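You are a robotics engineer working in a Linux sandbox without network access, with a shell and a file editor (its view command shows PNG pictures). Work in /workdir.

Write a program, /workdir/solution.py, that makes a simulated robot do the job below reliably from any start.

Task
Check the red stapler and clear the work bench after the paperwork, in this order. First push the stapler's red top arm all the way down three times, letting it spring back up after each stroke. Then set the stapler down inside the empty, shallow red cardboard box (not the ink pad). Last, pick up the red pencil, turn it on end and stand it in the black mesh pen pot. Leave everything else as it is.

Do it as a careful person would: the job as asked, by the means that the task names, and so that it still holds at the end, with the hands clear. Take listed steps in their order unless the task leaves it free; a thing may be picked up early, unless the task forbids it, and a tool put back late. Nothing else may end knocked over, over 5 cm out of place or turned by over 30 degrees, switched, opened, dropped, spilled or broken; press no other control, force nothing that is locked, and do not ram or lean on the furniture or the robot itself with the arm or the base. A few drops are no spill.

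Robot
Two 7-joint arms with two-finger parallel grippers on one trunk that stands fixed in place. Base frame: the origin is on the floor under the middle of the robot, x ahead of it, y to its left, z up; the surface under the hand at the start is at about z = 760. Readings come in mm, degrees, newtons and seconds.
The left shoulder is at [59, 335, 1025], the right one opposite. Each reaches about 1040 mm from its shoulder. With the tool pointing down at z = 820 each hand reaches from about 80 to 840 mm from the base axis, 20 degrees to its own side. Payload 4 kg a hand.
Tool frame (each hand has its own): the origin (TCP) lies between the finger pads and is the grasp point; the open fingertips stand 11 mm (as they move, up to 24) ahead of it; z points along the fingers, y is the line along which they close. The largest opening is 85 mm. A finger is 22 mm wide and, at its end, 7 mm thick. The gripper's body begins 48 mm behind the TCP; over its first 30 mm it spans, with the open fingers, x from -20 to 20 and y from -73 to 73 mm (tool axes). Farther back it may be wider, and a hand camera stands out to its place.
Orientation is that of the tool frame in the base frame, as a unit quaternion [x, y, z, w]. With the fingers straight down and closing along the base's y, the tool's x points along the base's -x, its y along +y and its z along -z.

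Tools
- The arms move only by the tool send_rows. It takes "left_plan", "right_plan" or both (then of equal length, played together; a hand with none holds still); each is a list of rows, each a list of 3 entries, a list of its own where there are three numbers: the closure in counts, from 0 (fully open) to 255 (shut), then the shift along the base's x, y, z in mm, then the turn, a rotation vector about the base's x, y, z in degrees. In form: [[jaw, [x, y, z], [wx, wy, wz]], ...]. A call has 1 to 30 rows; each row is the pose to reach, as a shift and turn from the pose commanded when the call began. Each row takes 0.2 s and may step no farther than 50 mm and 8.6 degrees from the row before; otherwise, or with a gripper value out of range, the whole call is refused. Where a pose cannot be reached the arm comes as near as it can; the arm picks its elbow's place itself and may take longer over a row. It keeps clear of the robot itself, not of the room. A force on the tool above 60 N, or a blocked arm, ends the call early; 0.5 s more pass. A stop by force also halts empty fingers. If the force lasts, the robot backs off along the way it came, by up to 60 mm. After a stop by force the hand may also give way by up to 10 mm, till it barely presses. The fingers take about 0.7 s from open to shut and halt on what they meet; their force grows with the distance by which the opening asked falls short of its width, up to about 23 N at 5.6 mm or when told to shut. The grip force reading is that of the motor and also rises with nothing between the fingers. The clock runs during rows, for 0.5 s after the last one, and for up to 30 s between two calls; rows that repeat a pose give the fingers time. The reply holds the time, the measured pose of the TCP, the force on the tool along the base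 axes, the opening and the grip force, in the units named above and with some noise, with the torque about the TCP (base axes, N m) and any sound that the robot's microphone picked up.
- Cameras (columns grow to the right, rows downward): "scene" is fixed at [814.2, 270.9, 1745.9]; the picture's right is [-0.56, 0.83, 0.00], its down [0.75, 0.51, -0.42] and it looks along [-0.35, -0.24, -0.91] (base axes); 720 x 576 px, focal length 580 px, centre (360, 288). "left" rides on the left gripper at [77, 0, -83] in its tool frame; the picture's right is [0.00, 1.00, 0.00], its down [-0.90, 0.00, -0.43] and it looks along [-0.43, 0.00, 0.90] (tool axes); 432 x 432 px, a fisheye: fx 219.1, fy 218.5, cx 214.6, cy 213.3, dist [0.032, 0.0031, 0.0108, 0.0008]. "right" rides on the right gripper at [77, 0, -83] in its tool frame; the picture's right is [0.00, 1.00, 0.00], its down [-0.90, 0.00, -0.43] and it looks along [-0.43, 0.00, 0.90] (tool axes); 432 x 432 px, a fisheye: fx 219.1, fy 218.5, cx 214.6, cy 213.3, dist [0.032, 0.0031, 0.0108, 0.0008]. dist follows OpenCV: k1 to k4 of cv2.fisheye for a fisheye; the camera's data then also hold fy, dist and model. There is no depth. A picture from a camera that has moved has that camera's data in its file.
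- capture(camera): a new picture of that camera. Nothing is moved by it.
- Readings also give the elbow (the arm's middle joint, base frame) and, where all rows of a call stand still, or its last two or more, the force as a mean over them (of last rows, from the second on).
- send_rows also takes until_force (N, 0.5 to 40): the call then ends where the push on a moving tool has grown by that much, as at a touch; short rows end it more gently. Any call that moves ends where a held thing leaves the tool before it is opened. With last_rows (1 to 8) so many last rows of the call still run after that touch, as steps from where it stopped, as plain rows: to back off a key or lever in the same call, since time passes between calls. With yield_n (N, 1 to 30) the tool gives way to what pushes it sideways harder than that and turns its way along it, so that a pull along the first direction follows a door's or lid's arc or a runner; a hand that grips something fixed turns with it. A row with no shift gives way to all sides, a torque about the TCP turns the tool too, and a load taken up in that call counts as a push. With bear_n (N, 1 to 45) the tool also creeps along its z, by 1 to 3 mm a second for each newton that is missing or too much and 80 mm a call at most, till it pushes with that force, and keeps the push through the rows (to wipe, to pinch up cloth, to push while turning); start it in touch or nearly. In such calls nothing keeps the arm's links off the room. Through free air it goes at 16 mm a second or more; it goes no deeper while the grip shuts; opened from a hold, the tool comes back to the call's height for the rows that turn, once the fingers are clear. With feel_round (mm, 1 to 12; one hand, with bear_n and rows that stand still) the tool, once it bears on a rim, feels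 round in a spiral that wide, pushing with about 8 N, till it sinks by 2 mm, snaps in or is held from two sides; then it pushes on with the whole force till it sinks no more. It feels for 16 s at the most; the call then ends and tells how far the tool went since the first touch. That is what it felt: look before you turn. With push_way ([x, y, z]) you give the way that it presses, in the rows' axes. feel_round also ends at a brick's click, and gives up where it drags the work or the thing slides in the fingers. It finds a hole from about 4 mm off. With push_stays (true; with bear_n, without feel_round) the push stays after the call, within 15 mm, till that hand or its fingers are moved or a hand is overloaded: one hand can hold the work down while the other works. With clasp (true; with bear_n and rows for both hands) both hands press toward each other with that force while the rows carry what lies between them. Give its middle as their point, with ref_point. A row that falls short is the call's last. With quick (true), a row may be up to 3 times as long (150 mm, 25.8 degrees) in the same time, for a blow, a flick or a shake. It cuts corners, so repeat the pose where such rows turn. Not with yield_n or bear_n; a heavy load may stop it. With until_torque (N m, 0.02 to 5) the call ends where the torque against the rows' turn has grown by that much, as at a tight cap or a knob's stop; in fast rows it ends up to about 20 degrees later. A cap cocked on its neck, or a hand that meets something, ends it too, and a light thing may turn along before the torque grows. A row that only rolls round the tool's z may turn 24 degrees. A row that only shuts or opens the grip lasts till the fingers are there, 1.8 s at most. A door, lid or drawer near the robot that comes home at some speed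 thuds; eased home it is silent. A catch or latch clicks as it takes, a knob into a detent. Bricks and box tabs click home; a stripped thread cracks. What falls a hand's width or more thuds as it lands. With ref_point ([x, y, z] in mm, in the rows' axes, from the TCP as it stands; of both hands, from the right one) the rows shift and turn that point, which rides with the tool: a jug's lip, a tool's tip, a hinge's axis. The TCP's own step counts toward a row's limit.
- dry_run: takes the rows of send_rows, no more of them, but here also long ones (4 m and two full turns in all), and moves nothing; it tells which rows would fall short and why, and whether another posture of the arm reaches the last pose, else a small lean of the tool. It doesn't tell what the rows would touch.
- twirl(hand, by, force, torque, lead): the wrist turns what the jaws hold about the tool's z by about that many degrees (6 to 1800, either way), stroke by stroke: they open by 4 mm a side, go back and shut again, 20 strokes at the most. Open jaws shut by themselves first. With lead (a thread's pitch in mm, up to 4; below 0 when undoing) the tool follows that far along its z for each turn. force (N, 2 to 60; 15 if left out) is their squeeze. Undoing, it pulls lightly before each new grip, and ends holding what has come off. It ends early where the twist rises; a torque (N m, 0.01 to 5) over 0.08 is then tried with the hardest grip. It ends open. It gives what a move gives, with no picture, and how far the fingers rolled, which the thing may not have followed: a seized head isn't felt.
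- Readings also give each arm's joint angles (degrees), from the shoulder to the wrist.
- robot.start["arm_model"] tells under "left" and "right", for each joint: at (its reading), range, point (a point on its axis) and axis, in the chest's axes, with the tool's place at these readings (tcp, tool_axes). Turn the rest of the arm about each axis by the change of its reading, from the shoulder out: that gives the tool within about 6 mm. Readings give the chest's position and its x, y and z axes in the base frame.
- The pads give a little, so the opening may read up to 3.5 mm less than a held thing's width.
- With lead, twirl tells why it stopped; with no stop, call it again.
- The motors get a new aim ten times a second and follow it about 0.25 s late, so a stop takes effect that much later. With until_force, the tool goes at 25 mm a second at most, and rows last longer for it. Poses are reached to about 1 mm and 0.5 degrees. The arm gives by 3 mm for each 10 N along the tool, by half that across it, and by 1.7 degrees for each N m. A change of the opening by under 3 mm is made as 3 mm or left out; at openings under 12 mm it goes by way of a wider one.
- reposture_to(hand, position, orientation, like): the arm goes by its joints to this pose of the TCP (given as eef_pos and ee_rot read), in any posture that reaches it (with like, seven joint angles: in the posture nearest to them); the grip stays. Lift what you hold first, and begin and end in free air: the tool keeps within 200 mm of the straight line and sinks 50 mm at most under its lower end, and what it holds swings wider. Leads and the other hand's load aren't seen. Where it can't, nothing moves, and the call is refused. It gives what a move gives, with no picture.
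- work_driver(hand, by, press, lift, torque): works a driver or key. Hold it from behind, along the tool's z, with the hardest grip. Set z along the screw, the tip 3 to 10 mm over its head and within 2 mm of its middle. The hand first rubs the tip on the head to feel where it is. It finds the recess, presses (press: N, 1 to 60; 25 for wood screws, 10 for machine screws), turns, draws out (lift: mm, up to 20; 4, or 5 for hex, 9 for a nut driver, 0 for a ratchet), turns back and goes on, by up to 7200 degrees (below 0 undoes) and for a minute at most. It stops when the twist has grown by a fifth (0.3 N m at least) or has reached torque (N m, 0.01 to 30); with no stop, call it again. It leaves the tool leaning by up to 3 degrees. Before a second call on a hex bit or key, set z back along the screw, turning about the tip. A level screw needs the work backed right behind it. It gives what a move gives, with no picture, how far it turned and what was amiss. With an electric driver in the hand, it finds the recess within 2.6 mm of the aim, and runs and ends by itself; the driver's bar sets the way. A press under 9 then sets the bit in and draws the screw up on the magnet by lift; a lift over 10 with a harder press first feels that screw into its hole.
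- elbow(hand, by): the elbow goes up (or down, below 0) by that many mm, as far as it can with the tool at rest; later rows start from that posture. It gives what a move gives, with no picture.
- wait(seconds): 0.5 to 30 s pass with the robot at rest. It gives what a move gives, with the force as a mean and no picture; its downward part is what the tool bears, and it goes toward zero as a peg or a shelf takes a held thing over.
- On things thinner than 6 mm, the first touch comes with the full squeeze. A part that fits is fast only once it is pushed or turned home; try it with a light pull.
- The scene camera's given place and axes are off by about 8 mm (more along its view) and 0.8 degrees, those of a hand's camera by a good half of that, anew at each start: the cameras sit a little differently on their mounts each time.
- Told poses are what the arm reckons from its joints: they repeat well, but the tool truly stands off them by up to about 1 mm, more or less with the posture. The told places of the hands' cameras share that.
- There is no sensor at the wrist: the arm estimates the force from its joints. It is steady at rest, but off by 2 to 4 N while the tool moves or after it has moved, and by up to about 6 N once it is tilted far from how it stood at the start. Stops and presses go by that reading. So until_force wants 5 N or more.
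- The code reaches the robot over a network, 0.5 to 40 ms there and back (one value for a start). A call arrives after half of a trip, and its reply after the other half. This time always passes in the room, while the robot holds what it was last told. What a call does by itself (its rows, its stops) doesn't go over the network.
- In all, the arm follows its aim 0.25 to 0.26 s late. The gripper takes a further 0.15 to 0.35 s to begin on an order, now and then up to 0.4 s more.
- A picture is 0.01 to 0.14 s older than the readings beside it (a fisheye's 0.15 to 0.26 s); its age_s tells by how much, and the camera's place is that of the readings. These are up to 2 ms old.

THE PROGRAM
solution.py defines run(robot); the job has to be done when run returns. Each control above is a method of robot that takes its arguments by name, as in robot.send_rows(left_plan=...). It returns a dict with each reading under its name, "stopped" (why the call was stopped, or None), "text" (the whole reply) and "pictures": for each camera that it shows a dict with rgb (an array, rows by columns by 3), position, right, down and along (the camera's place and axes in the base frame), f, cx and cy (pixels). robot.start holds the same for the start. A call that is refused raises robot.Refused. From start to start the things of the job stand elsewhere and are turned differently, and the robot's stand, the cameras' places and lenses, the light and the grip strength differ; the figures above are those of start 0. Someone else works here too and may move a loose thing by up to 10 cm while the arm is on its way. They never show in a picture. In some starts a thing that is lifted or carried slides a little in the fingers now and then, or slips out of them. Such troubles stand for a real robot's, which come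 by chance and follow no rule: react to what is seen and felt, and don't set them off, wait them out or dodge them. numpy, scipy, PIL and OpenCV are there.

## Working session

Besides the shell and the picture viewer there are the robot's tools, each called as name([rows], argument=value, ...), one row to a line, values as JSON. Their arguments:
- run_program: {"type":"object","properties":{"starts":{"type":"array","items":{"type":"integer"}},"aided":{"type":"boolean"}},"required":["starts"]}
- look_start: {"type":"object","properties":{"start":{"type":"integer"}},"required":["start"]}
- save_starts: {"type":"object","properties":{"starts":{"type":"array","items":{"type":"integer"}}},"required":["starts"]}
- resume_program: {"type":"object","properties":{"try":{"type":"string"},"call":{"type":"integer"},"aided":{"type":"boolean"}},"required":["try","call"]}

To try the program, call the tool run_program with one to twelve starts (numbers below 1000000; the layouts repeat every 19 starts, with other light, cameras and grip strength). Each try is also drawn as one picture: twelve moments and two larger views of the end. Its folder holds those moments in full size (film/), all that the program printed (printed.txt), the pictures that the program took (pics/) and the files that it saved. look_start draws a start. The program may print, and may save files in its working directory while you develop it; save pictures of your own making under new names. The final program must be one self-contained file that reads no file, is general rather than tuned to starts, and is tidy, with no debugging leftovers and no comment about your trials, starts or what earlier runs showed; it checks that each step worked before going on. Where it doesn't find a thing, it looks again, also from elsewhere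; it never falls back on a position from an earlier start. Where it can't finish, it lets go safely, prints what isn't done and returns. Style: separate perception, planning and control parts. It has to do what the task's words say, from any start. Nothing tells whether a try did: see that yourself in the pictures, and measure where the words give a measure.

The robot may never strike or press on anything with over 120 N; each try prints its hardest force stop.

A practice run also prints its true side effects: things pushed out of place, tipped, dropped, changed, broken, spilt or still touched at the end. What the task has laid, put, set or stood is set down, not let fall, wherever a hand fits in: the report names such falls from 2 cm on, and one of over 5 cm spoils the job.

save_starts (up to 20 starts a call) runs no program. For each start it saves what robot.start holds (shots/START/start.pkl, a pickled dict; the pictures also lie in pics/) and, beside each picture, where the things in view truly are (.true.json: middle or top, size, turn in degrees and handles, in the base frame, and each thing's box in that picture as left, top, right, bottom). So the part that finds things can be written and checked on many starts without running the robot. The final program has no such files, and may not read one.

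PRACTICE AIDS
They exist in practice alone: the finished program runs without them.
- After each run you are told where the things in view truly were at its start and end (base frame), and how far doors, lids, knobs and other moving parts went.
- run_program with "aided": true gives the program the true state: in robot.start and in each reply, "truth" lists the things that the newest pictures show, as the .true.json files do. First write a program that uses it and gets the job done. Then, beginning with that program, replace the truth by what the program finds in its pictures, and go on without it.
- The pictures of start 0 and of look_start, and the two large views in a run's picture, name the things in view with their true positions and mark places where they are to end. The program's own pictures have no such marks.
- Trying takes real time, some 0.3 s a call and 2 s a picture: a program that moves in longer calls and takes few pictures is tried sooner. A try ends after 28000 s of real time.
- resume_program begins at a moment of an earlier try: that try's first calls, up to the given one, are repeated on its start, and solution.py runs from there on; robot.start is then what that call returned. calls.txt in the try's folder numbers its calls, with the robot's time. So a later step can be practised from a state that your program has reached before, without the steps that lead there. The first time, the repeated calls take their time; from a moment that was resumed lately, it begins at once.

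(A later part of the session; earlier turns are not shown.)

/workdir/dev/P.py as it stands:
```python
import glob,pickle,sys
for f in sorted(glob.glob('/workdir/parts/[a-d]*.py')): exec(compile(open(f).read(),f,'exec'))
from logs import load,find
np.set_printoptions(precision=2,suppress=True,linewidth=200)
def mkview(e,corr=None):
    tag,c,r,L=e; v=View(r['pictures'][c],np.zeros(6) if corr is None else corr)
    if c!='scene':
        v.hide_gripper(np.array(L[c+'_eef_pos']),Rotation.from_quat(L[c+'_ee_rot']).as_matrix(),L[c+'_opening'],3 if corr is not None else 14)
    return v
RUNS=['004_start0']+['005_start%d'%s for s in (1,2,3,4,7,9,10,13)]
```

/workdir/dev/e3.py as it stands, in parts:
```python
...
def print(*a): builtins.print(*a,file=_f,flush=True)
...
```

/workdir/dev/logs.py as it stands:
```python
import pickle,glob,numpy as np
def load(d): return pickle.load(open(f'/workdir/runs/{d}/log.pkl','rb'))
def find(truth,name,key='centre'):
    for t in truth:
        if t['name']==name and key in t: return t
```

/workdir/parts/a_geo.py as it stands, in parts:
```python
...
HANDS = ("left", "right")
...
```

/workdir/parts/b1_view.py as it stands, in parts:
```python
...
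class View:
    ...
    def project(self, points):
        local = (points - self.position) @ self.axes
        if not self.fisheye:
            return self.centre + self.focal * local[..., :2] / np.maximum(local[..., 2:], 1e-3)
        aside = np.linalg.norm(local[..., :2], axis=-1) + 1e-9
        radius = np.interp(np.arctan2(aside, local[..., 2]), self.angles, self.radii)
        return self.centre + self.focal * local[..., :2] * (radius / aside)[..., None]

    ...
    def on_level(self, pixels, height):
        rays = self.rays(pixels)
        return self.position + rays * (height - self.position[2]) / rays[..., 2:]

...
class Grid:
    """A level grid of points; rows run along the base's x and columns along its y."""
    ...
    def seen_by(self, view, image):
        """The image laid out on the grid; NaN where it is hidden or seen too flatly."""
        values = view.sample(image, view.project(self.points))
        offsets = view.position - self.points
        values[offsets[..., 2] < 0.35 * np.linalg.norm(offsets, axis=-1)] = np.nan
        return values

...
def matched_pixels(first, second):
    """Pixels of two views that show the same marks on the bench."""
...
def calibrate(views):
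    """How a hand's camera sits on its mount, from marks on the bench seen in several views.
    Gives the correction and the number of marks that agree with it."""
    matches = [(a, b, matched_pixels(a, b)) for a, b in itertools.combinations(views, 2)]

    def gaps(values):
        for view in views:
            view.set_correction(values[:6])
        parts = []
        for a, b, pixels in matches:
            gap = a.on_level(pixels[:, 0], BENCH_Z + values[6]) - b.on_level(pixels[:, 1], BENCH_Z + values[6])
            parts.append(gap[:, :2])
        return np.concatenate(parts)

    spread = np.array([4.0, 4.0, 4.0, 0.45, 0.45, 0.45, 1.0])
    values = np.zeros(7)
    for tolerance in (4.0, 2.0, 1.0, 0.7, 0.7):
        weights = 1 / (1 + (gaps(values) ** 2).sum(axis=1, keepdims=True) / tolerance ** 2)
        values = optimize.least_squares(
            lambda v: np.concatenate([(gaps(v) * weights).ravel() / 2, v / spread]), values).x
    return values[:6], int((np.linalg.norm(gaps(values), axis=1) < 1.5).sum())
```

run_program(starts=[0,5,8,12], aided=true)

```text
start 0: the program ran to its end; ended at 48 s after 42 calls; force stops 0; side effects: none; picture: runs/007_start0/film.png
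truly, at the start (base frame, mm): stapler arm middle [536.0, -260.0, 801.0], turned to -0.0 degrees (shut 0.0, open 9.0); stapler middle [537.0, -259.0, 776.0], turned -152.0 degrees; red box top [606.0, 310.0, 764.0], turned -45.0 degrees; pencil middle [572.0, -4.0, 764.0], turned 126.0 degrees; pen pot top [820.0, 150.0, 764.0], turned -90.0 degrees; red card box middle [606.0, 310.0, 773.0], turned -45.0 degrees; pen middle [808.0, 146.0, 825.0], turned -100.0 degrees; new paperback middle [808.0, -208.0, 782.0], turned -97.0 degrees; pen middle [825.0, 142.0, 824.0], turned -104.0 degrees; paperback book middle [805.0, -210.0, 768.0], turned -84.0 degrees; pen pot middle [820.0, 150.0, 809.0], turned -90.0 degrees; recipe card middle [795.0, -40.0, 761.0], turned -86.0 degrees; right bench drawer middle [689.0, -215.0, 645.0], slid to 0.0 (shut 0.0, open 320.0); cassette middle [795.0, -380.0, 764.0], turned -100.0 degrees
truly, at the end (base frame, mm): stapler arm middle [536.0, -260.0, 801.0], turned to -0.0 degrees (shut 0.0, open 9.0); stapler middle [537.0, -259.0, 776.0], turned -152.0 degrees; red box top [606.0, 310.0, 764.0], turned -45.0 degrees; pencil middle [572.0, -4.0, 764.0], turned 126.0 degrees; pen pot top [820.0, 150.0, 764.0], turned -90.0 degrees; red card box middle [606.0, 310.0, 773.0], turned -45.0 degrees
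truly, parts that move: stapler arm turns from 0 (shut) to 9 (open) degrees: -0 at the start, -0 to -0 on the way, -0 at the end; right bench drawer slides from 0 (shut) to 320 (open) mm: 0 at the start, 0 to 0 on the way, 0 at the end; disc player play key slides from 0 (shut) to 2 (open) mm: -0 at the start, -0 to -0 on the way, -0 at the end; left bench drawer slides from 0 (shut) to 320 (open) mm: 0 at the start, 0 to 0 on the way, 0 at the end

start 5: the program ran to its end; ended at 32 s after 26 calls; force stops 0; side effects: none; picture: runs/007_start5/film.png
truly, at the start (base frame, mm): stapler arm middle [707.0, 45.0, 801.0], turned to -0.0 degrees (shut 0.0, open 9.0); stapler middle [706.0, 45.0, 776.0], turned -1.0 degrees; red box top [626.0, 283.0, 764.0], turned 161.0 degrees; pencil middle [582.0, -67.0, 764.0], turned 116.0 degrees; pen pot top [870.0, 150.0, 764.0], turned -90.0 degrees; red card box middle [626.0, 283.0, 773.0], turned 161.0 degrees
truly, at the end (base frame, mm): stapler arm middle [707.0, 45.0, 801.0], turned to -0.0 degrees (shut 0.0, open 9.0); stapler middle [706.0, 45.0, 776.0], turned -1.0 degrees; red box top [626.0, 283.0, 764.0], turned 161.0 degrees; pencil middle [582.0, -67.0, 764.0], turned 116.0 degrees; pen pot top [870.0, 150.0, 764.0], turned -90.0 degrees; red card box middle [626.0, 283.0, 773.0], turned 161.0 degrees
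truly, parts that move: stapler arm turns from 0 (shut) to 9 (open) degrees: -0 at the start, -0 to -0 on the way, -0 at the end; right bench drawer slides from 0 (shut) to 320 (open) mm: 0 at the start, 0 to 0 on the way, 0 at the end; left bench drawer slides from 0 (shut) to 320 (open) mm: 0 at the start, 0 to 0 on the way, 0 at the end
no route
no route
no route
no route

start 8: the program ran to its end; ended at 49 s after 42 calls; force stops 0; side effects: none; picture: runs/007_start8/film.png
truly, at the start (base frame, mm): stapler arm middle [608.0, -129.0, 801.0], turned to -0.0 degrees (shut 0.0, open 9.0); stapler middle [607.0, -128.0, 776.0], turned -39.0 degrees; red box top [614.0, 234.0, 764.0], turned -15.0 degrees; pencil middle [711.0, -249.0, 764.0], turned 101.0 degrees; pen pot top [820.0, 150.0, 764.0], turned -90.0 degrees; red card box middle [614.0, 234.0, 773.0], turned -15.0 degrees; pen middle [808.0, 146.0, 825.0], turned -100.0 degrees; pen middle [825.0, 142.0, 824.0], turned -104.0 degrees; pen pot middle [820.0, 150.0, 809.0], turned -90.0 degrees; new paperback middle [808.0, -208.0, 782.0], turned -97.0 degrees; paperback book middle [805.0, -210.0, 768.0], turned -84.0 degrees; cassette middle [795.0, -380.0, 764.0], turned -100.0 degrees; right bench drawer middle [689.0, -215.0, 645.0], slid to 0.0 (shut 0.0, open 320.0)
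truly, at the end (base frame, mm): stapler arm middle [608.0, -129.0, 801.0], turned to -0.0 degrees (shut 0.0, open 9.0); stapler middle [607.0, -128.0, 776.0], turned -39.0 degrees; red box top [614.0, 234.0, 764.0], turned -15.0 degrees; pencil middle [711.0, -249.0, 764.0], turned 101.0 degrees; red card box middle [614.0, 234.0, 773.0], turned -15.0 degrees
truly, parts that move: stapler arm turns from 0 (shut) to 9 (open) degrees: -0 at the start, -0 to -0 on the way, -0 at the end; right bench drawer slides from 0 (shut) to 320 (open) mm: 0 at the start, 0 to 0 on the way, 0 at the end; disc player open catch slides from 0 (shut) to 6 (open) mm: -0 at the start, -0 to -0 on the way, -0 at the end; left bench drawer slides from 0 (shut) to 320 (open) mm: 0 at the start, 0 to 0 on the way, 0 at the end

start 12: the program ran to its end; ended at 51 s after 42 calls; force stops 0; side effects: none; picture: runs/007_start12/film.png
truly, at the start (base frame, mm): stapler arm middle [598.0, -335.0, 801.0], turned to -0.0 degrees (shut 0.0, open 9.0); stapler middle [598.0, -336.0, 776.0], turned 68.0 degrees; red box top [542.0, 79.0, 764.0], turned -7.0 degrees; pencil middle [588.0, -178.0, 764.0], turned -10.0 degrees; pen pot top [820.0, 100.0, 764.0], turned -90.0 degrees; red card box middle [542.0, 79.0, 773.0], turned -7.0 degrees; pen middle [808.0, 96.0, 825.0], turned -100.0 degrees; pen middle [825.0, 92.0, 824.0], turned -104.0 degrees; pen pot middle [820.0, 100.0, 809.0], turned -90.0 degrees
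truly, at the end (base frame, mm): stapler arm middle [598.0, -335.0, 801.0], turned to -0.0 degrees (shut 0.0, open 9.0); stapler middle [598.0, -336.0, 776.0], turned 68.0 degrees; red box top [542.0, 79.0, 764.0], turned -7.0 degrees; pencil middle [588.0, -178.0, 764.0], turned -10.0 degrees; pen pot top [820.0, 100.0, 764.0], turned -90.0 degrees
truly, parts that move: stapler arm turns from 0 (shut) to 9 (open) degrees: -0 at the start, -0 to -0 on the way, -0 at the end; right bench drawer slides from 0 (shut) to 320 (open) mm: 0 at the start, 0 to 0 on the way, 0 at the end; left bench drawer slides from 0 (shut) to 320 (open) mm: 0 at the start, 0 to 0 on the way, 0 at the end
```

```bash
cd /workdir && cat > dev/t2.py <<'EOF'
from P import *
for d in ['007_start0','007_start5','007_start8','007_start12']:
    L=load(d)
    for h in HANDS:
        E={e[0]:e for e in L if e[1]==h}
        if len(E)<5: continue
        out=[]
        for a,b in(('c1early','c1'),('c2early','c2'),('c2','c2late')):
            va,vb=mkview(E[a]),mkview(E[b]); m=matched_pixels(va,vb)
            g=va.on_level(m[:,0],760)-vb.on_level(m[:,1],760)
            out.append((np.median(g[:,:2],0).round(2).tolist(),np.median(np.linalg.norm(g,axis=1)).round(2).item()))
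        print(d,h,out)
        for tags in(['c1','c2','c3'],['c0','c2','c4'],['c0','c1','c2','c3','c4']):
            vs=[mkview(E[t]) for t in tags if t in E]; c,n=calibrate(vs); print('    ',c,n,sum(len(matched_pixels(a,b)) for a,b in itertools.combinations(vs,2)))
EOF
cd dev && python t2.py
```

```text
007_start0 left [([0.97, 0.65], 1.29), ([-1.16, -1.26], 1.76), ([-0.12, 0.03], 0.19)]
     [-1.11  0.42 -0.2  -0.51 -0.04 -0.41] 359 558
     [-0.96  0.67  1.78 -0.41 -0.03 -0.43] 67 199
     [-1.08  0.12  1.21 -0.54 -0.01 -0.46] 564 1183
007_start0 right [([1.7, 0.17], 2.12), ([-0.36, 1.36], 1.77), ([-0.03, -0.04], 0.12)]
     [-2.38  2.88 -5.43  0.08 -0.03 -0.46] 365 647
     [-1.66  2.67 -4.84  0.02 -0.13 -0.38] 67 172
     [-2.44  2.64 -5.16  0.04 -0.03 -0.43] 504 1099
007_start5 right [([0.94, 0.37], 1.26), ([-2.43, 2.22], 4.1), ([-0.09, 0.01], 0.21)]
     [-0.21  0.41  5.37  0.06 -0.08  0.33] 309 517
     [-0.24  0.21  0.94 -0.02  0.01  0.01] 4 71
     [-0.5   0.43  5.84  0.08 -0.04  0.28] 381 809
007_start8 left [([1.24, -0.35], 1.57), ([-1.42, -0.72], 2.11), ([-0.14, -0.03], 0.2)]
     [ 2.07 -1.33 -8.13 -0.32 -0.45 -0.31] 369 603
     [ 1.19 -0.72 -6.78 -0.25 -0.19 -0.3 ] 47 107
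     [ 2.11 -1.3  -8.33 -0.32 -0.46 -0.33] 461 1008
007_start8 right [([2.05, 0.15], 2.56), ([-0.58, -1.51], 1.91), ([-0.75, -0.42], 1.02)]
     [ 3.09  3.82  3.1  -0.37  0.35  0.07] 112 663
     [ 0.25  0.42 -0.02 -0.02  0.02 -0.01] 0 118
     [ 2.25  2.9   2.83 -0.14  0.11  0.04] 9 1144
007_start12 left [([0.55, -0.87], 1.13), ([-0.41, -1.47], 1.92), ([-0.17, -0.05], 0.24)]
     [ 1.2   1.4   4.42  0.24 -0.29  0.23] 312 477
     [ 1.04  0.37  5.66  0.1  -0.13  0.15] 59 173
     [ 1.16  0.96  5.48  0.18 -0.24  0.11] 464 1034
007_start12 right [([1.27, -0.38], 1.54), ([-0.17, 1.87], 2.04), ([-0.05, -0.05], 0.15)]
     [-0.44  3.69  3.53  0.31 -0.2  -0.5 ] 349 608
     [-1.06  2.87  1.31  0.02 -0.05 -0.2 ] 40 184
     [-0.35  2.9   2.55  0.16 -0.24 -0.39] 499 1138
```

```bash
cd /workdir && cat > dev/t3.py <<'EOF'
from P import *
for d in ['007_start8','007_start0']:
  L=load(d)
  for e in L:
    if e[1]=='right':
        p=e[2]['pictures']['right']; print(e[0],e[3]['time'],p['position'],(p['along']*100),p['age_s'],e[3]['right_eef_pos'],e[3]['right_joint angles'])
L=load('007_start8');E={e[0]:e for e in L if e[1]=='right'}
import matplotlib
EOF
cd dev && python t3.py; cat > t4.py <<'EOF'
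from P import *
L=load('007_start8');E={e[0]:e for e in L if e[1]=='right'}
vs=[mkview(E[t]) for t in('c1','c2late','c3')]; c,n=calibrate(vs); print(c,n)
ims=[]
for a,b in itertools.combinations(vs,2):
    m=matched_pixels(a,b); A=a.on_level(m[:,0],760); B=b.on_level(m[:,1],760)
    g=Grid([400,-400],[1000,250],1,760); im=np.nan_to_num(g.seen_by(a,a.grey))*.5+np.nan_to_num(g.seen_by(b,b.grey))*.5; im=cv2.cvtColor(im.astype('u1'),8)
    for p,q in zip(A,B):
        P=p[:2]-g.low; Q=P+(q-p)[:2]*5; cv2.line(im,(int(P[1]),int(P[0])),(int(Q[1]),int(Q[0])),(0,0,255)); cv2.circle(im,(int(P[1]),int(P[0])),1,(0,255,0))
    ims.append(im)
cv2.imwrite('m.png',np.hstack(ims))
EOF
python t4.py
```

```text
c0 5.4 [ 479.9 -119.   979.5] [ 41.89  -7.5  -90.49] 0.225 [555.7, -133.3, 897.2] [-4.6, 48.1, -50.8, 79.3, 37.6, 70.4, 120.7]
c1early 8.0 [ 699.9  -59.  1039.3] [  5.   -26.41 -96.32] 0.215 [710.3, -120.4, 945.5] [6.2, 62.7, -36.6, 27.4, 22.4, 92.2, 77.1]
c1 8.7 [ 699.7  -59.1 1039. ] [  5.12 -26.4  -96.32] 0.23 [710.3, -120.5, 945.2] [6.1, 62.6, -36.6, 27.6, 22.5, 92.0, 77.2]
c2early 11.9 [ 661.7 -101.6  999.2] [ 24.34   4.61 -96.89] 0.229 [654.6, -101.8, 886.6] [37.7, 36.1, 17.8, 105.6, 4.0, 1.0, -20.7]
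c2 12.6 [ 662.2 -100.7  999. ] [ 24.28   4.28 -96.92] 0.234 [655.2, -101.1, 886.4] [38.0, 36.2, 18.1, 105.4, 3.9, 1.3, -20.7]
c2late 15.2 [ 662.2 -100.9  999.1] [ 24.28   4.29 -96.92] 0.214 [655.2, -101.3, 886.6] [38.0, 36.2, 18.1, 105.4, 3.9, 1.3, -20.7]
c3 18.5 [ 698.4 -120.7 1019.1] [-16.89  30.17 -93.83] 0.216 [665.0, -59.9, 930.4] [36.0, 56.5, 31.8, 40.6, -21.1, 86.0, -76.1]
c4 21.3 [640.5 -60.7 959.1] [-42.67   7.13 -90.16] 0.228 [564.1, -46.7, 877.5] [38.6, 45.3, 18.2, 71.4, -14.0, 65.6, -29.6]
c0 5.2 [ 479.8 -119.3  979.4] [ 42.33  -7.53 -90.29] 0.182 [556.2, -133.1, 897.3] [1.8, 43.1, -36.1, 79.9, 26.3, 65.5, 128.7]
c1early 7.8 [ 700.5  -59.3 1039.1] [  4.37 -26.25 -96.4 ] 0.179 [710.3, -120.4, 944.9] [8.6, 61.4, -22.9, 27.0, 10.0, 91.8, 80.6]
c1 8.5 [ 700.1  -59.2 1039.1] [  4.52 -26.24 -96.39] 0.182 [710.1, -120.2, 945.1] [8.6, 61.3, -22.9, 27.3, 10.0, 91.7, 80.7]
c2early 11.7 [ 661.4 -101.5  999.4] [ 24.35   4.63 -96.88] 0.175 [654.4, -101.5, 886.7] [37.9, 36.1, 18.2, 105.8, -15.9, 0.8, -0.9]
c2 12.4 [ 661.7 -101.5  999.1] [ 24.29   4.48 -96.9 ] 0.179 [654.7, -101.8, 886.5] [38.0, 36.1, 18.3, 105.7, -15.9, 0.9, -0.8]
c2late 15.0 [ 661.7 -101.5  999.1] [ 24.29   4.49 -96.9 ] 0.172 [654.7, -101.8, 886.5] [38.0, 36.1, 18.3, 105.7, -15.9, 0.9, -0.8]
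c3 18.4 [ 699.5 -120.5 1019.6] [-17.6   30.1  -93.73] 0.175 [665.2, -59.5, 930.9] [39.1, 58.8, 45.2, 39.7, -32.6, 89.3, -72.1]
c4 21.2 [640.5 -60.4 958.9] [-42.26   7.35 -90.33] 0.178 [564.6, -46.1, 877.0] [46.4, 47.4, 34.1, 72.2, -26.4, 67.9, -21.3]
[ 2.65  3.54  0.68 -0.21  0.2  -0.02] 3Traceback (most recent call last):
  File "/workdir/dev/t3.py", line 8, in <module>
    import matplotlib
ModuleNotFoundError: No module named 'matplotlib'
```

View /workdir/dev/m.png

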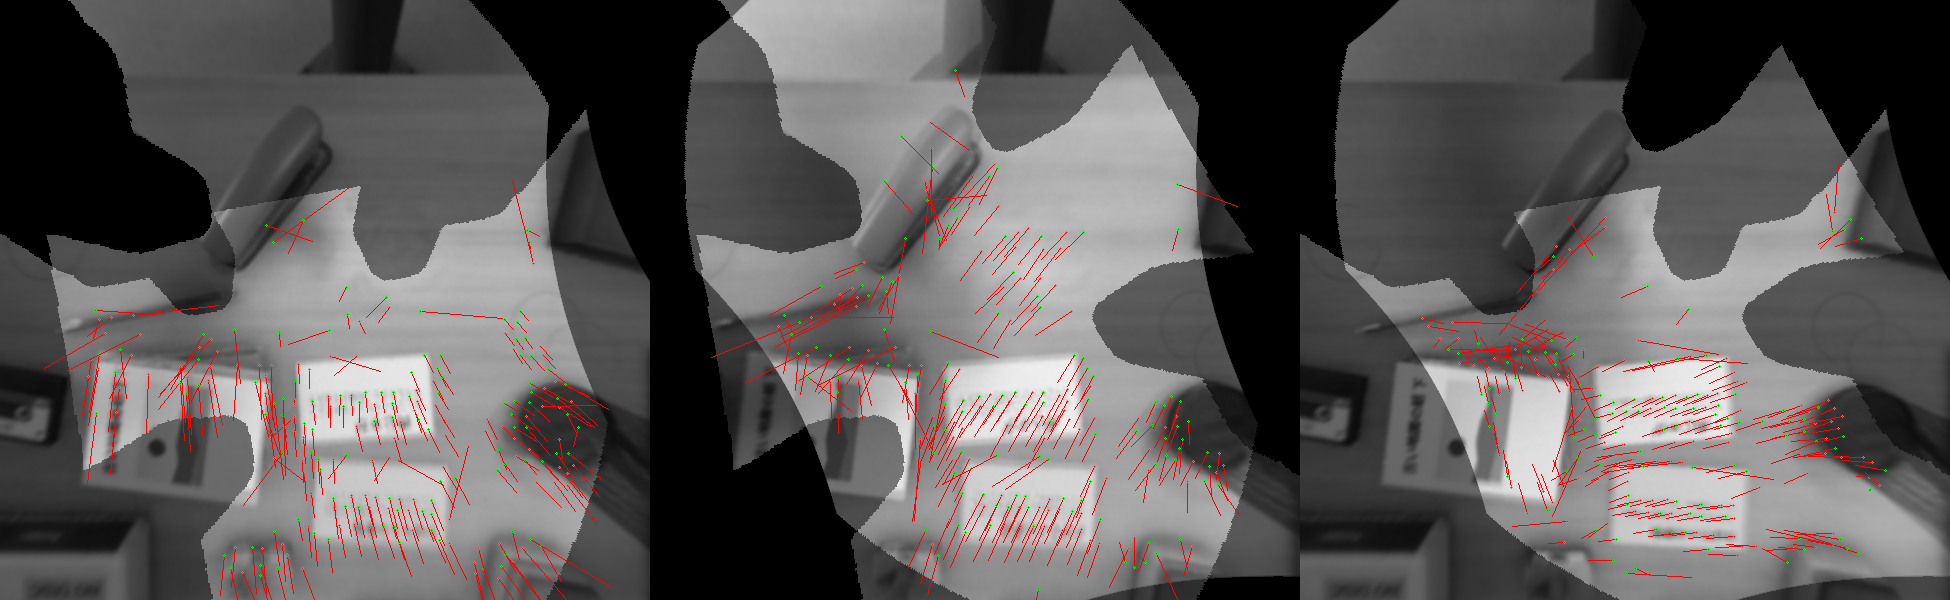

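```bash
cd /workdir && sed -i 's/for tolerance in (4.0, 2.0, 1.0, 0.7, 0.7):/for tolerance in (30.0, 12.0, 6.0, 3.0, 1.5, 1.0, 0.7, 0.7):/' parts/b1_view.py && cd dev && cat > tcal.py <<'EOF'
from P import *
import time
C={}; ims=[]
for d in ['007_start0','007_start5','007_start8','007_start12']:
    L=load(d)
    for h in HANDS:
      E={e[0]:e for e in L if e[1]==h}
      if len(E)<5: continue
      for tags in(['c1','c2','c3'],['c0','c2','c4'],['c0','c1','c2','c3','c4']):
        es=[E[t] for t in tags if t in E]
        t=time.time(); vs=[mkview(e) for e in es]; c,n=calibrate(vs); C[d,h]=c
        print(d,h,c,n,sum([len(matched_pixels(a,b)) for a,b in itertools.combinations(vs,2)]),'%.1fs'%(time.time()-t))
        e=E['c2']; v=mkview(e,c); 
        p=np.array(e[3][h+'_eef_pos']); R=Rotation.from_quat(e[3][h+'_ee_rot']).as_matrix()
        g=np.stack(np.meshgrid([11.],np.arange(25,-25,-.4),np.arange(-64,64,.4),indexing='ij'),-1)[0][...,[0,2,1]]
        im=cv2.remap(v.rgb,v.project(g@R.T+p).astype('f4'),None,1); im=(255*(im/255)**.6).astype('u1')
        for y in(-42.55,42.55): im[:,int((y+64)/.4)]=[0,255,0]
        im[int((25-11)/.4)]=[0,255,0]
        ims.append(im)
pickle.dump(C,open('cal7.pkl','wb'))
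A=np.vstack([np.hstack(ims[i:i+3]) for i in range(0,len(ims),3)])
cv2.imwrite('m.png',A[...,::-1])
EOF
python tcal.py
```

```text
007_start0 left [-1.09  0.4  -0.15 -0.52 -0.04 -0.42] 358 554 1.0s
007_start0 left [-0.87  0.55  1.6  -0.42 -0.06 -0.49] 69 191 0.8s
007_start0 left [-1.04  0.02  1.1  -0.57 -0.02 -0.48] 560 1171 2.9s
007_start0 right [-2.34  2.83 -5.43  0.07 -0.04 -0.46] 364 643 0.9s
007_start0 right [-2.67  2.42 -4.73 -0.04 -0.06 -0.39] 69 173 0.9s
007_start0 right [-2.46  2.57 -5.17  0.03 -0.03 -0.44] 506 1093 3.0s
007_start5 right [-0.17  0.39  5.4   0.06 -0.09  0.33] 310 516 1.0s
007_start5 right [-0.92 -0.2   5.1   0.01  0.14  0.06] 7 65 0.8s
007_start5 right [-0.51  0.4   5.91  0.08 -0.04  0.28] 381 815 2.8s
007_start8 left [ 2.06 -1.32 -8.16 -0.32 -0.46 -0.31] 369 601 1.0s
007_start8 left [ 1.37 -0.62 -7.11 -0.26 -0.23 -0.31] 47 106 0.8s
007_start8 left [ 2.17 -1.34 -8.52 -0.33 -0.47 -0.35] 474 998 2.8s
007_start8 right [ 3.48  3.85  6.3  -0.44  0.39 -0.01] 304 657 1.0s
007_start8 right [ 2.6   4.34  8.1  -0.25  0.37  0.01] 33 123 0.9s
007_start8 right [ 3.19  3.74  7.5  -0.42  0.41 -0.04] 405 1134 2.8s
007_start12 left [ 1.22  1.4   4.46  0.24 -0.29  0.23] 312 478 0.9s
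007_start12 left [ 1.33  0.12  5.57  0.06 -0.18  0.15] 58 176 0.9s
007_start12 left [ 1.2   0.97  5.51  0.18 -0.25  0.11] 463 1034 3.1s
007_start12 right [-0.32  3.58  3.67  0.28 -0.22 -0.53] 349 610 0.9s
007_start12 right [-0.92  3.21  1.68  0.09 -0.15 -0.2 ] 44 185 0.8s
007_start12 right [-0.15  3.07  2.87  0.17 -0.27 -0.44] 492 1144 3.1s
```

View /workdir/dev/m.png

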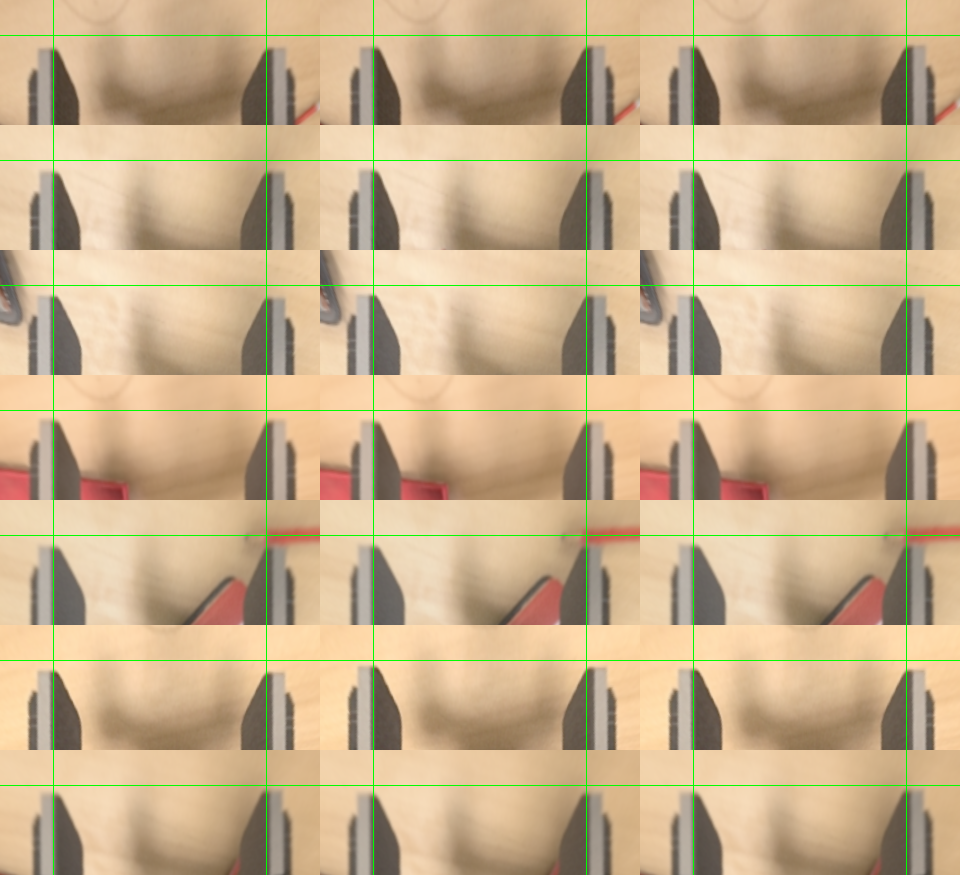

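```bash
cd /workdir/dev && grep -h "in hand" ../runs/005_start{1,2,3,7}/notes.txt | awk '{$1="";$2="";print}' | cut -c1-90 | head -60; cat > t5.py <<'EOF'
from P import *
C=pickle.load(open('cal7.pkl','rb'))
ims=[]
for d in ['002_start0','003_start0']:
    L=load(d); print(d,[(e[0],e[1]) for e in L])
L=load('003_start0')
for e in L:
    if e[0]=='st': ims.append(e[2]['pictures'][e[1]]['rgb'])
for d,tags in(('005_start1',['stapler_grasp','stapler_carried']),('005_start2',['stapler_grasp','stapler_carried'])):
    for e in load(d):
        if e[0] in tags: ims.append(e[2]['pictures'][e[1]]['rgb'])
ims=ims[:15]
while len(ims)%5: ims.append(ims[0]*0)
cv2.imwrite('m.png',np.vstack([np.hstack(ims[i:i+5]) for i in range(0,len(ims),5)])[...,::-1])
EOF
python t5.py
```

```text
  stapler [-0.1 0.7 10. ] tilt 0 yaw -179.7 op 37.5 t 40.2
  stapler [-0.5 0.6 9.5] tilt 0 yaw -179.8 op 37.5 t 41.3
  stapler [-0.3 0.5 10.1] tilt 0 yaw 179.9 op 37.5 t 45.3
  stapler [ -0.6 0.6 -35. ] tilt 0 yaw -180.0 op 37.5 t 48.2
  stapler [68.7 7.9 15.4] tilt 2 yaw -8.0 op 29.7 t 64.2
  stapler [69.4 8.1 14.2] tilt 2 yaw -8.0 op 29.9 t 65.5
  stapler [69.3 8.9 13.6] tilt 2 yaw -7.7 op 29.9 t 69.7
  stapler [70.4 9.2 -0. ] tilt 2 yaw -7.7 op 29.9 t 71.1
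  stapler [-0.7 -0.2 10.3] tilt 14 yaw 179.9 op 38.0 t 88.5
  stapler [-0.2 -0.4 10.4] tilt 14 yaw 179.9 op 38.0 t 89.6
  stapler [-0.8 -0.2 10.4] tilt 14 yaw 179.0 op 38.0 t 91.0
  stapler [ -1.4 0. -40.7] tilt 14 yaw 179.0 op 34.7 t 93.9
  pencil [-50.6 -0.4 36.9] tilt 0 yaw -0.0 op 7.6 t 126.3
  pencil [-50.6 -0.2 37.1] tilt 0 yaw 0.1 op 7.6 t 127.5
  pencil [-49.8 1.4 37.6] tilt 82 yaw 6.4 op 6.9 t 139.8
  pencil [-48.9 1.3 37.8] tilt 82 yaw 6.4 op 6.9 t 143.6
  pencil [-50. 1.4 36.9] tilt 81 yaw 9.4 op 6.9 t 151.3
  stapler [ 0.6 -0.1 8.9] tilt 0 yaw 0.0 op 38.1 t 39.4
  stapler [ 1.1 -0.1 8.9] tilt 0 yaw 0.0 op 38.1 t 40.7
  stapler [-0. -0. 9.] tilt 0 yaw -0.1 op 38.1 t 43.7
  stapler [ 0.3 0. -36.3] tilt 0 yaw -0.2 op 38.1 t 46.4
  stapler [-43.3 -1.8 14.3] tilt 0 yaw -2.7 op 34.8 t 63.1
  stapler [-43.8 -0.6 14.7] tilt 1 yaw -1.6 op 34.5 t 64.3
  stapler [-43.3 -1.3 14.9] tilt 1 yaw -1.7 op 34.5 t 67.1
  stapler [-43.2 -2. -1. ] tilt 1 yaw -1.6 op 34.5 t 68.8
  stapler [-0.2 -0.3 9.2] tilt 11 yaw 1.1 op 38.1 t 84.4
  stapler [-0.6 -0.4 8.7] tilt 11 yaw 1.1 op 38.1 t 85.6
  stapler [-0.3 0.2 8.9] tilt 11 yaw 1.1 op 38.1 t 86.8
  stapler [ -0.5 0.3 -35.5] tilt 11 yaw 1.1 op 38.1 t 89.5
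  pencil [-51.7 0.2 37.3] tilt 0 yaw -0.1 op 7.5 t 112.7
  pencil [-51.3 0.3 37.8] tilt 0 yaw -0.1 op 7.5 t 114.0
  pencil [-51.4 1.2 38.2] tilt 82 yaw 5.9 op 6.9 t 121.7
  pencil [-51.3 1.3 38.3] tilt 82 yaw 5.9 op 6.9 t 128.7
  pencil [-51.5 1.5 36.8] tilt 82 yaw 4.9 op 6.9 t 137.2
  stapler [-95. -33.6 8. ] tilt 0 yaw -10.9 op 0.0 t 38.4
  stapler [-94.9 -33.6 53.6] tilt 0 yaw -10.9 op 0.0 t 39.7
  stapler [-1.9 0.4 8.7] tilt 0 yaw -179.9 op 38.1 t 56.7
  stapler [-2.1 0.3 8.4] tilt 0 yaw 180.0 op 38.1 t 58.0
  stapler [-2.8 0.2 8.5] tilt 0 yaw -180.0 op 38.1 t 61.2
  stapler [ 7.8 -0.2 -31.1] tilt 0 yaw -179.9 op 38.1 t 63.8
  pencil [-51.6 -0.6 37.8] tilt 0 yaw 179.6 op 7.7 t 91.8
  pencil [-52.1 -0.7 38.3] tilt 0 yaw 179.6 op 7.7 t 93.0
  pencil [-51.8 -0.1 38.3] tilt 82 yaw 172.4 op 7.7 t 101.7
  pencil [-52.1 0. 37.9] tilt 82 yaw 172.5 op 7.7 t 105.0
  pencil [-52.2 -0.9 37.5] tilt 81 yaw 173.5 op 7.7 t 112.6
  stapler [-0.7 0.4 8.8] tilt 0 yaw -0.0 op 38.1 t 36.9
  stapler [-0.4 -0.2 9.2] tilt 0 yaw -0.1 op 38.1 t 38.3
  stapler [-1.1 1. 8.7] tilt 0 yaw 0.2 op 38.1 t 44.0
  stapler [ -1. 1.4 -32. ] tilt 0 yaw 0.2 op 38.1 t 46.6
  pencil [-51.4 -0.4 36.9] tilt 0 yaw 179.9 op 7.8 t 70.3
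  pencil [-51.9 -0.1 37.2] tilt 0 yaw 179.8 op 7.8 t 71.5
  pencil [-48.2 0.3 37.7] tilt 83 yaw 173.9 op 7.8 t 81.3
  pencil [-48.4 0. 37.9] tilt 83 yaw 172.9 op 7.8 t 88.6
  pencil [-49. 0.7 37.2] tilt 82 yaw 177.0 op 7.8 t 96.2
002_start0 [('above930', 'right'), ('above860', 'right'), ('closed', 'right'), ('pressed', 'right'), ('', 'scene'), ('side', 'right'), ('side2', 'right')]
003_start0 [('hand_side', 'left'), ('hand_front', 'left'), ('hand_side2', 'left'), ('hand_back', 'left'), ('st', 'right'), ('st', 'right'), ('st', 'right'), ('st', 'right'), ('st', 'right'), ('st', 'right'), ('st', 'right'), ('st', 'right'), ('pressed', 'right'), ('pregrasp', 'right'), ('grasp', 'right'), ('lift', 'right')]
```

View /workdir/dev/m.png

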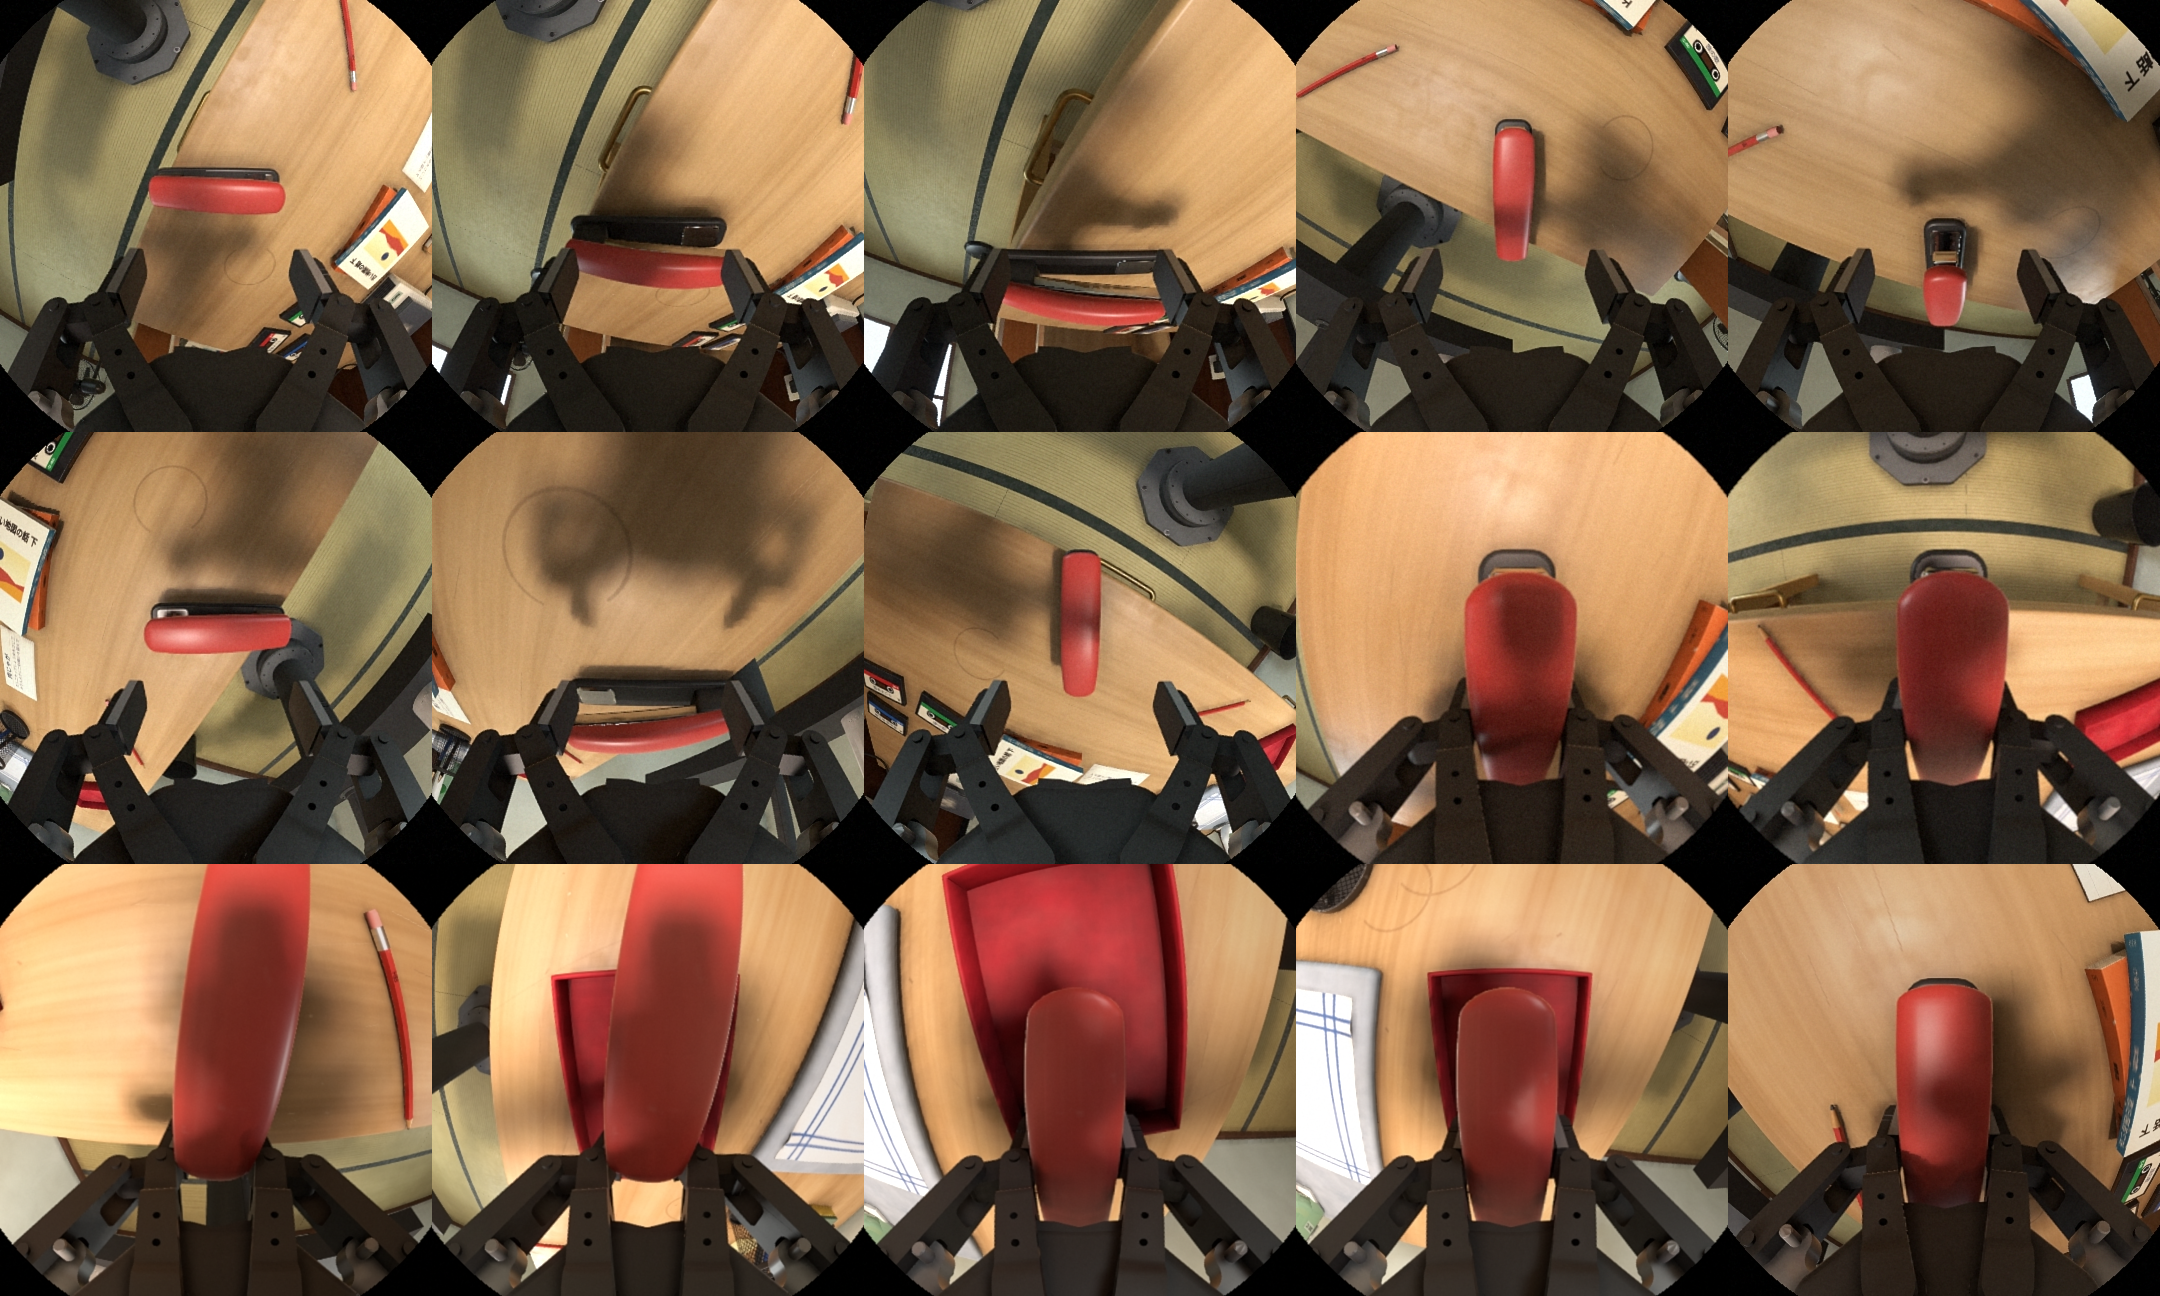

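```bash
cd /workdir/dev && cat > t6.py <<'EOF'
from P import *
rows=[[],[],[]]
for d in RUNS:
    L=load(d)
    e=[e for e in L if e[0]=='stapler_left'][-1]
    v=mkview(e); r,g,b=cv2.split(cv2.GaussianBlur(v.rgb,(0,0),0.8))
    hue=(g-b)/(np.maximum(r-b,0)+8)
    c=np.s_[60:340,100:330]
    rows[0].append(v.rgb[c].astype('u1'))
    rows[1].append(cv2.applyColorMap(np.clip((hue[c]+.2)/.5*255,0,255).astype('u1'),cv2.COLORMAP_TURBO)[...,::-1])
    rows[2].append(cv2.applyColorMap(np.clip((v.redness[c]+.1)/1*255,0,255).astype('u1'),cv2.COLORMAP_TURBO)[...,::-1])
cv2.imwrite('m.png',np.vstack([np.hstack(r) for r in rows])[...,::-1])
EOF
python t6.py
```

```text
(no output)
```

View /workdir/dev/m.png

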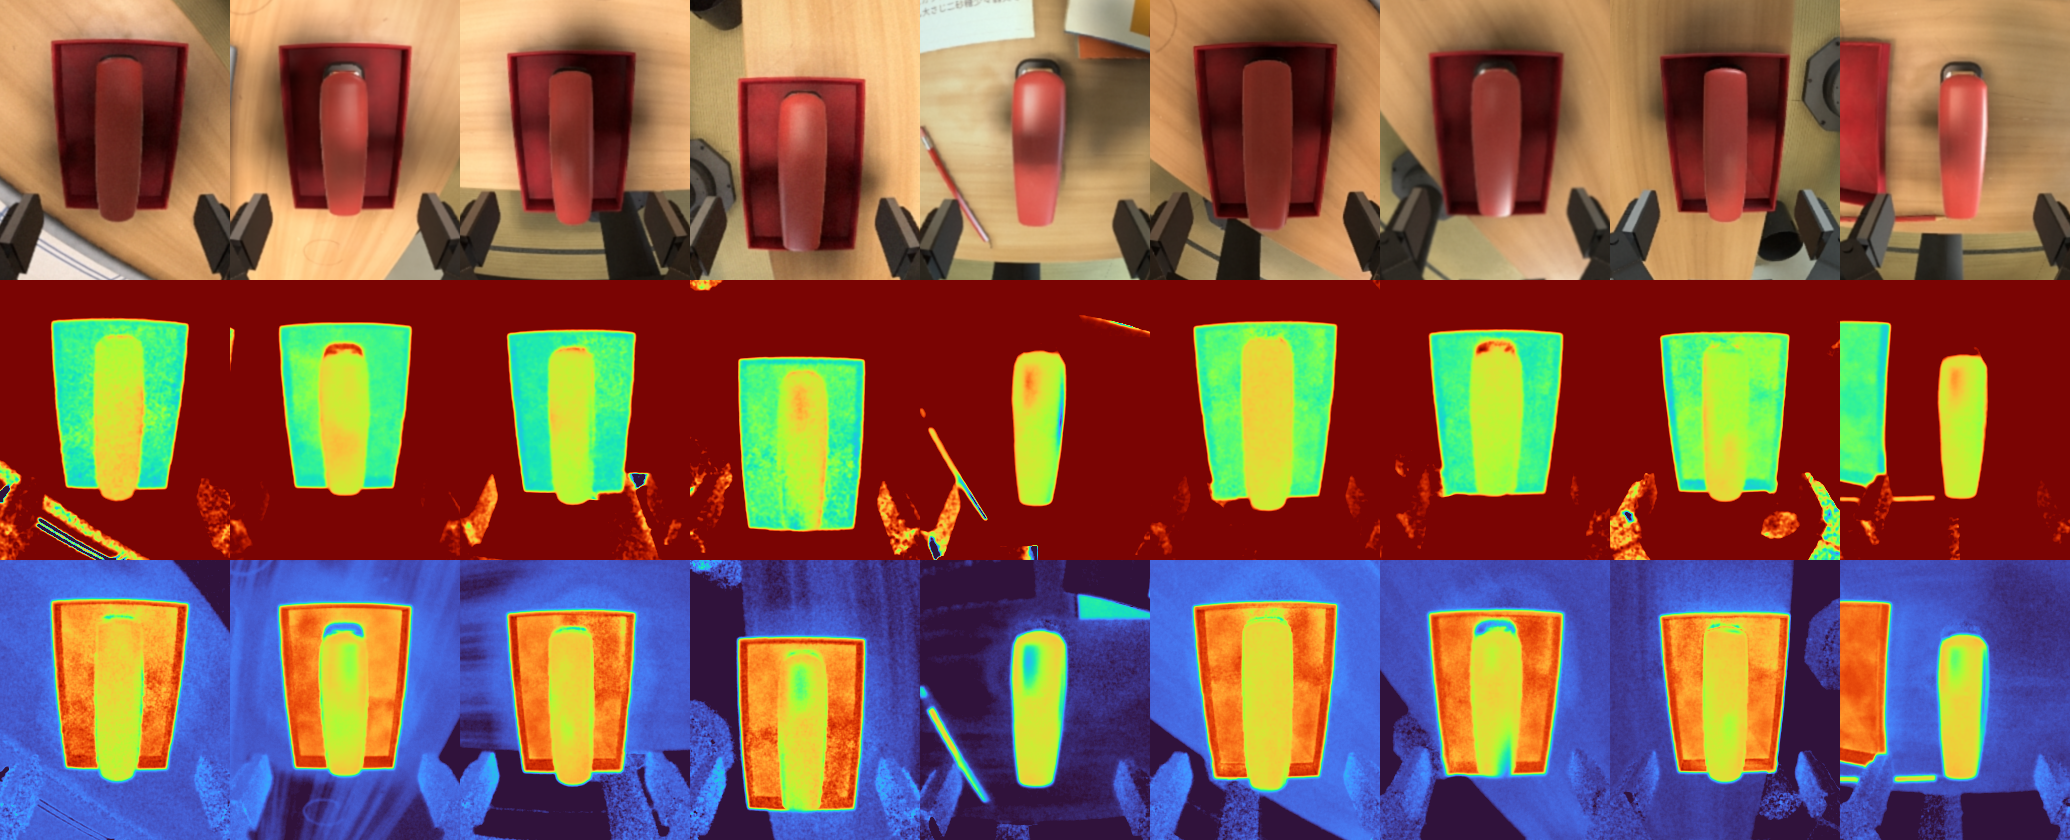

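```bash
cd /workdir/dev && grep -h "'name': 'pencil'" ../runs/005_start*/notes.txt | cut -c1-150; cat > t7.py <<'EOF'
from P import *
rows=[[],[],[],[]]
for d in RUNS[:8]:
    L=load(d)
    for k,(tag,half) in enumerate((('parked',60),('pot_top',70),('pencil_side',100),('pencil_done',100))):
        es=[e for e in L if e[0]==tag]
        if not es: rows[k].append(np.zeros((250,250,3),'u1')); continue
        e=es[-1]; v=mkview(e); pot=np.array([find(x[2]['truth'],'pen pot','top') for x in L if find(x[2]['truth'],'pen pot','top')][0]['top'])
        c=v.project(pot+[0,0,60+(k>1)*60]); im=cv2.getRectSubPix(e[2]['pictures'][e[1]]['rgb'],(2*half,2*half),tuple(map(float,c)))
        rows[k].append(cv2.resize(im,(250,250),interpolation=cv2.INTER_CUBIC))
cv2.imwrite('m.png',np.vstack([np.hstack(r) for r in rows])[...,::-1])
EOF
python t7.py
```

```text
{'name': 'pencil', 'centre': [882.0, 167.0, 838.0], 'size': [172.0, 8.0, 8.0], 'yaw': 97.0, 'tilt': 80, 'foot_top_z': [763.0, 913.0]}
{'name': 'pencil', 'centre': [881.0, 116.0, 837.0], 'size': [172.0, 8.0, 8.0], 'yaw': -82.0, 'tilt': 63, 'foot_top_z': [762.0, 911.0]}
{'name': 'pencil', 'centre': [852.0, 99.0, 849.0], 'size': [172.0, 8.0, 8.0], 'yaw': 20.0, 'tilt': 81, 'foot_top_z': [764.0, 935.0]}
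{'name': 'pencil', 'centre': [835.0, 216.0, 838.0], 'size': [172.0, 8.0, 8.0], 'yaw': 93.0, 'tilt': 60, 'foot_top_z': [763.0, 913.0]}
{'name': 'pencil', 'centre': [901.0, 151.0, 849.0], 'size': [172.0, 8.0, 8.0], 'yaw': -151.0, 'tilt': 80, 'foot_top_z': [764.0, 934.0]}
{'name': 'pencil', 'centre': [830.0, 216.0, 836.0], 'size': [172.0, 8.0, 8.0], 'yaw': -81.0, 'tilt': 81, 'foot_top_z': [762.0, 911.0]}
{'name': 'pencil', 'centre': [835.0, 166.0, 838.0], 'size': [172.0, 8.0, 8.0], 'yaw': 93.0, 'tilt': 70, 'foot_top_z': [763.0, 914.0]}
```

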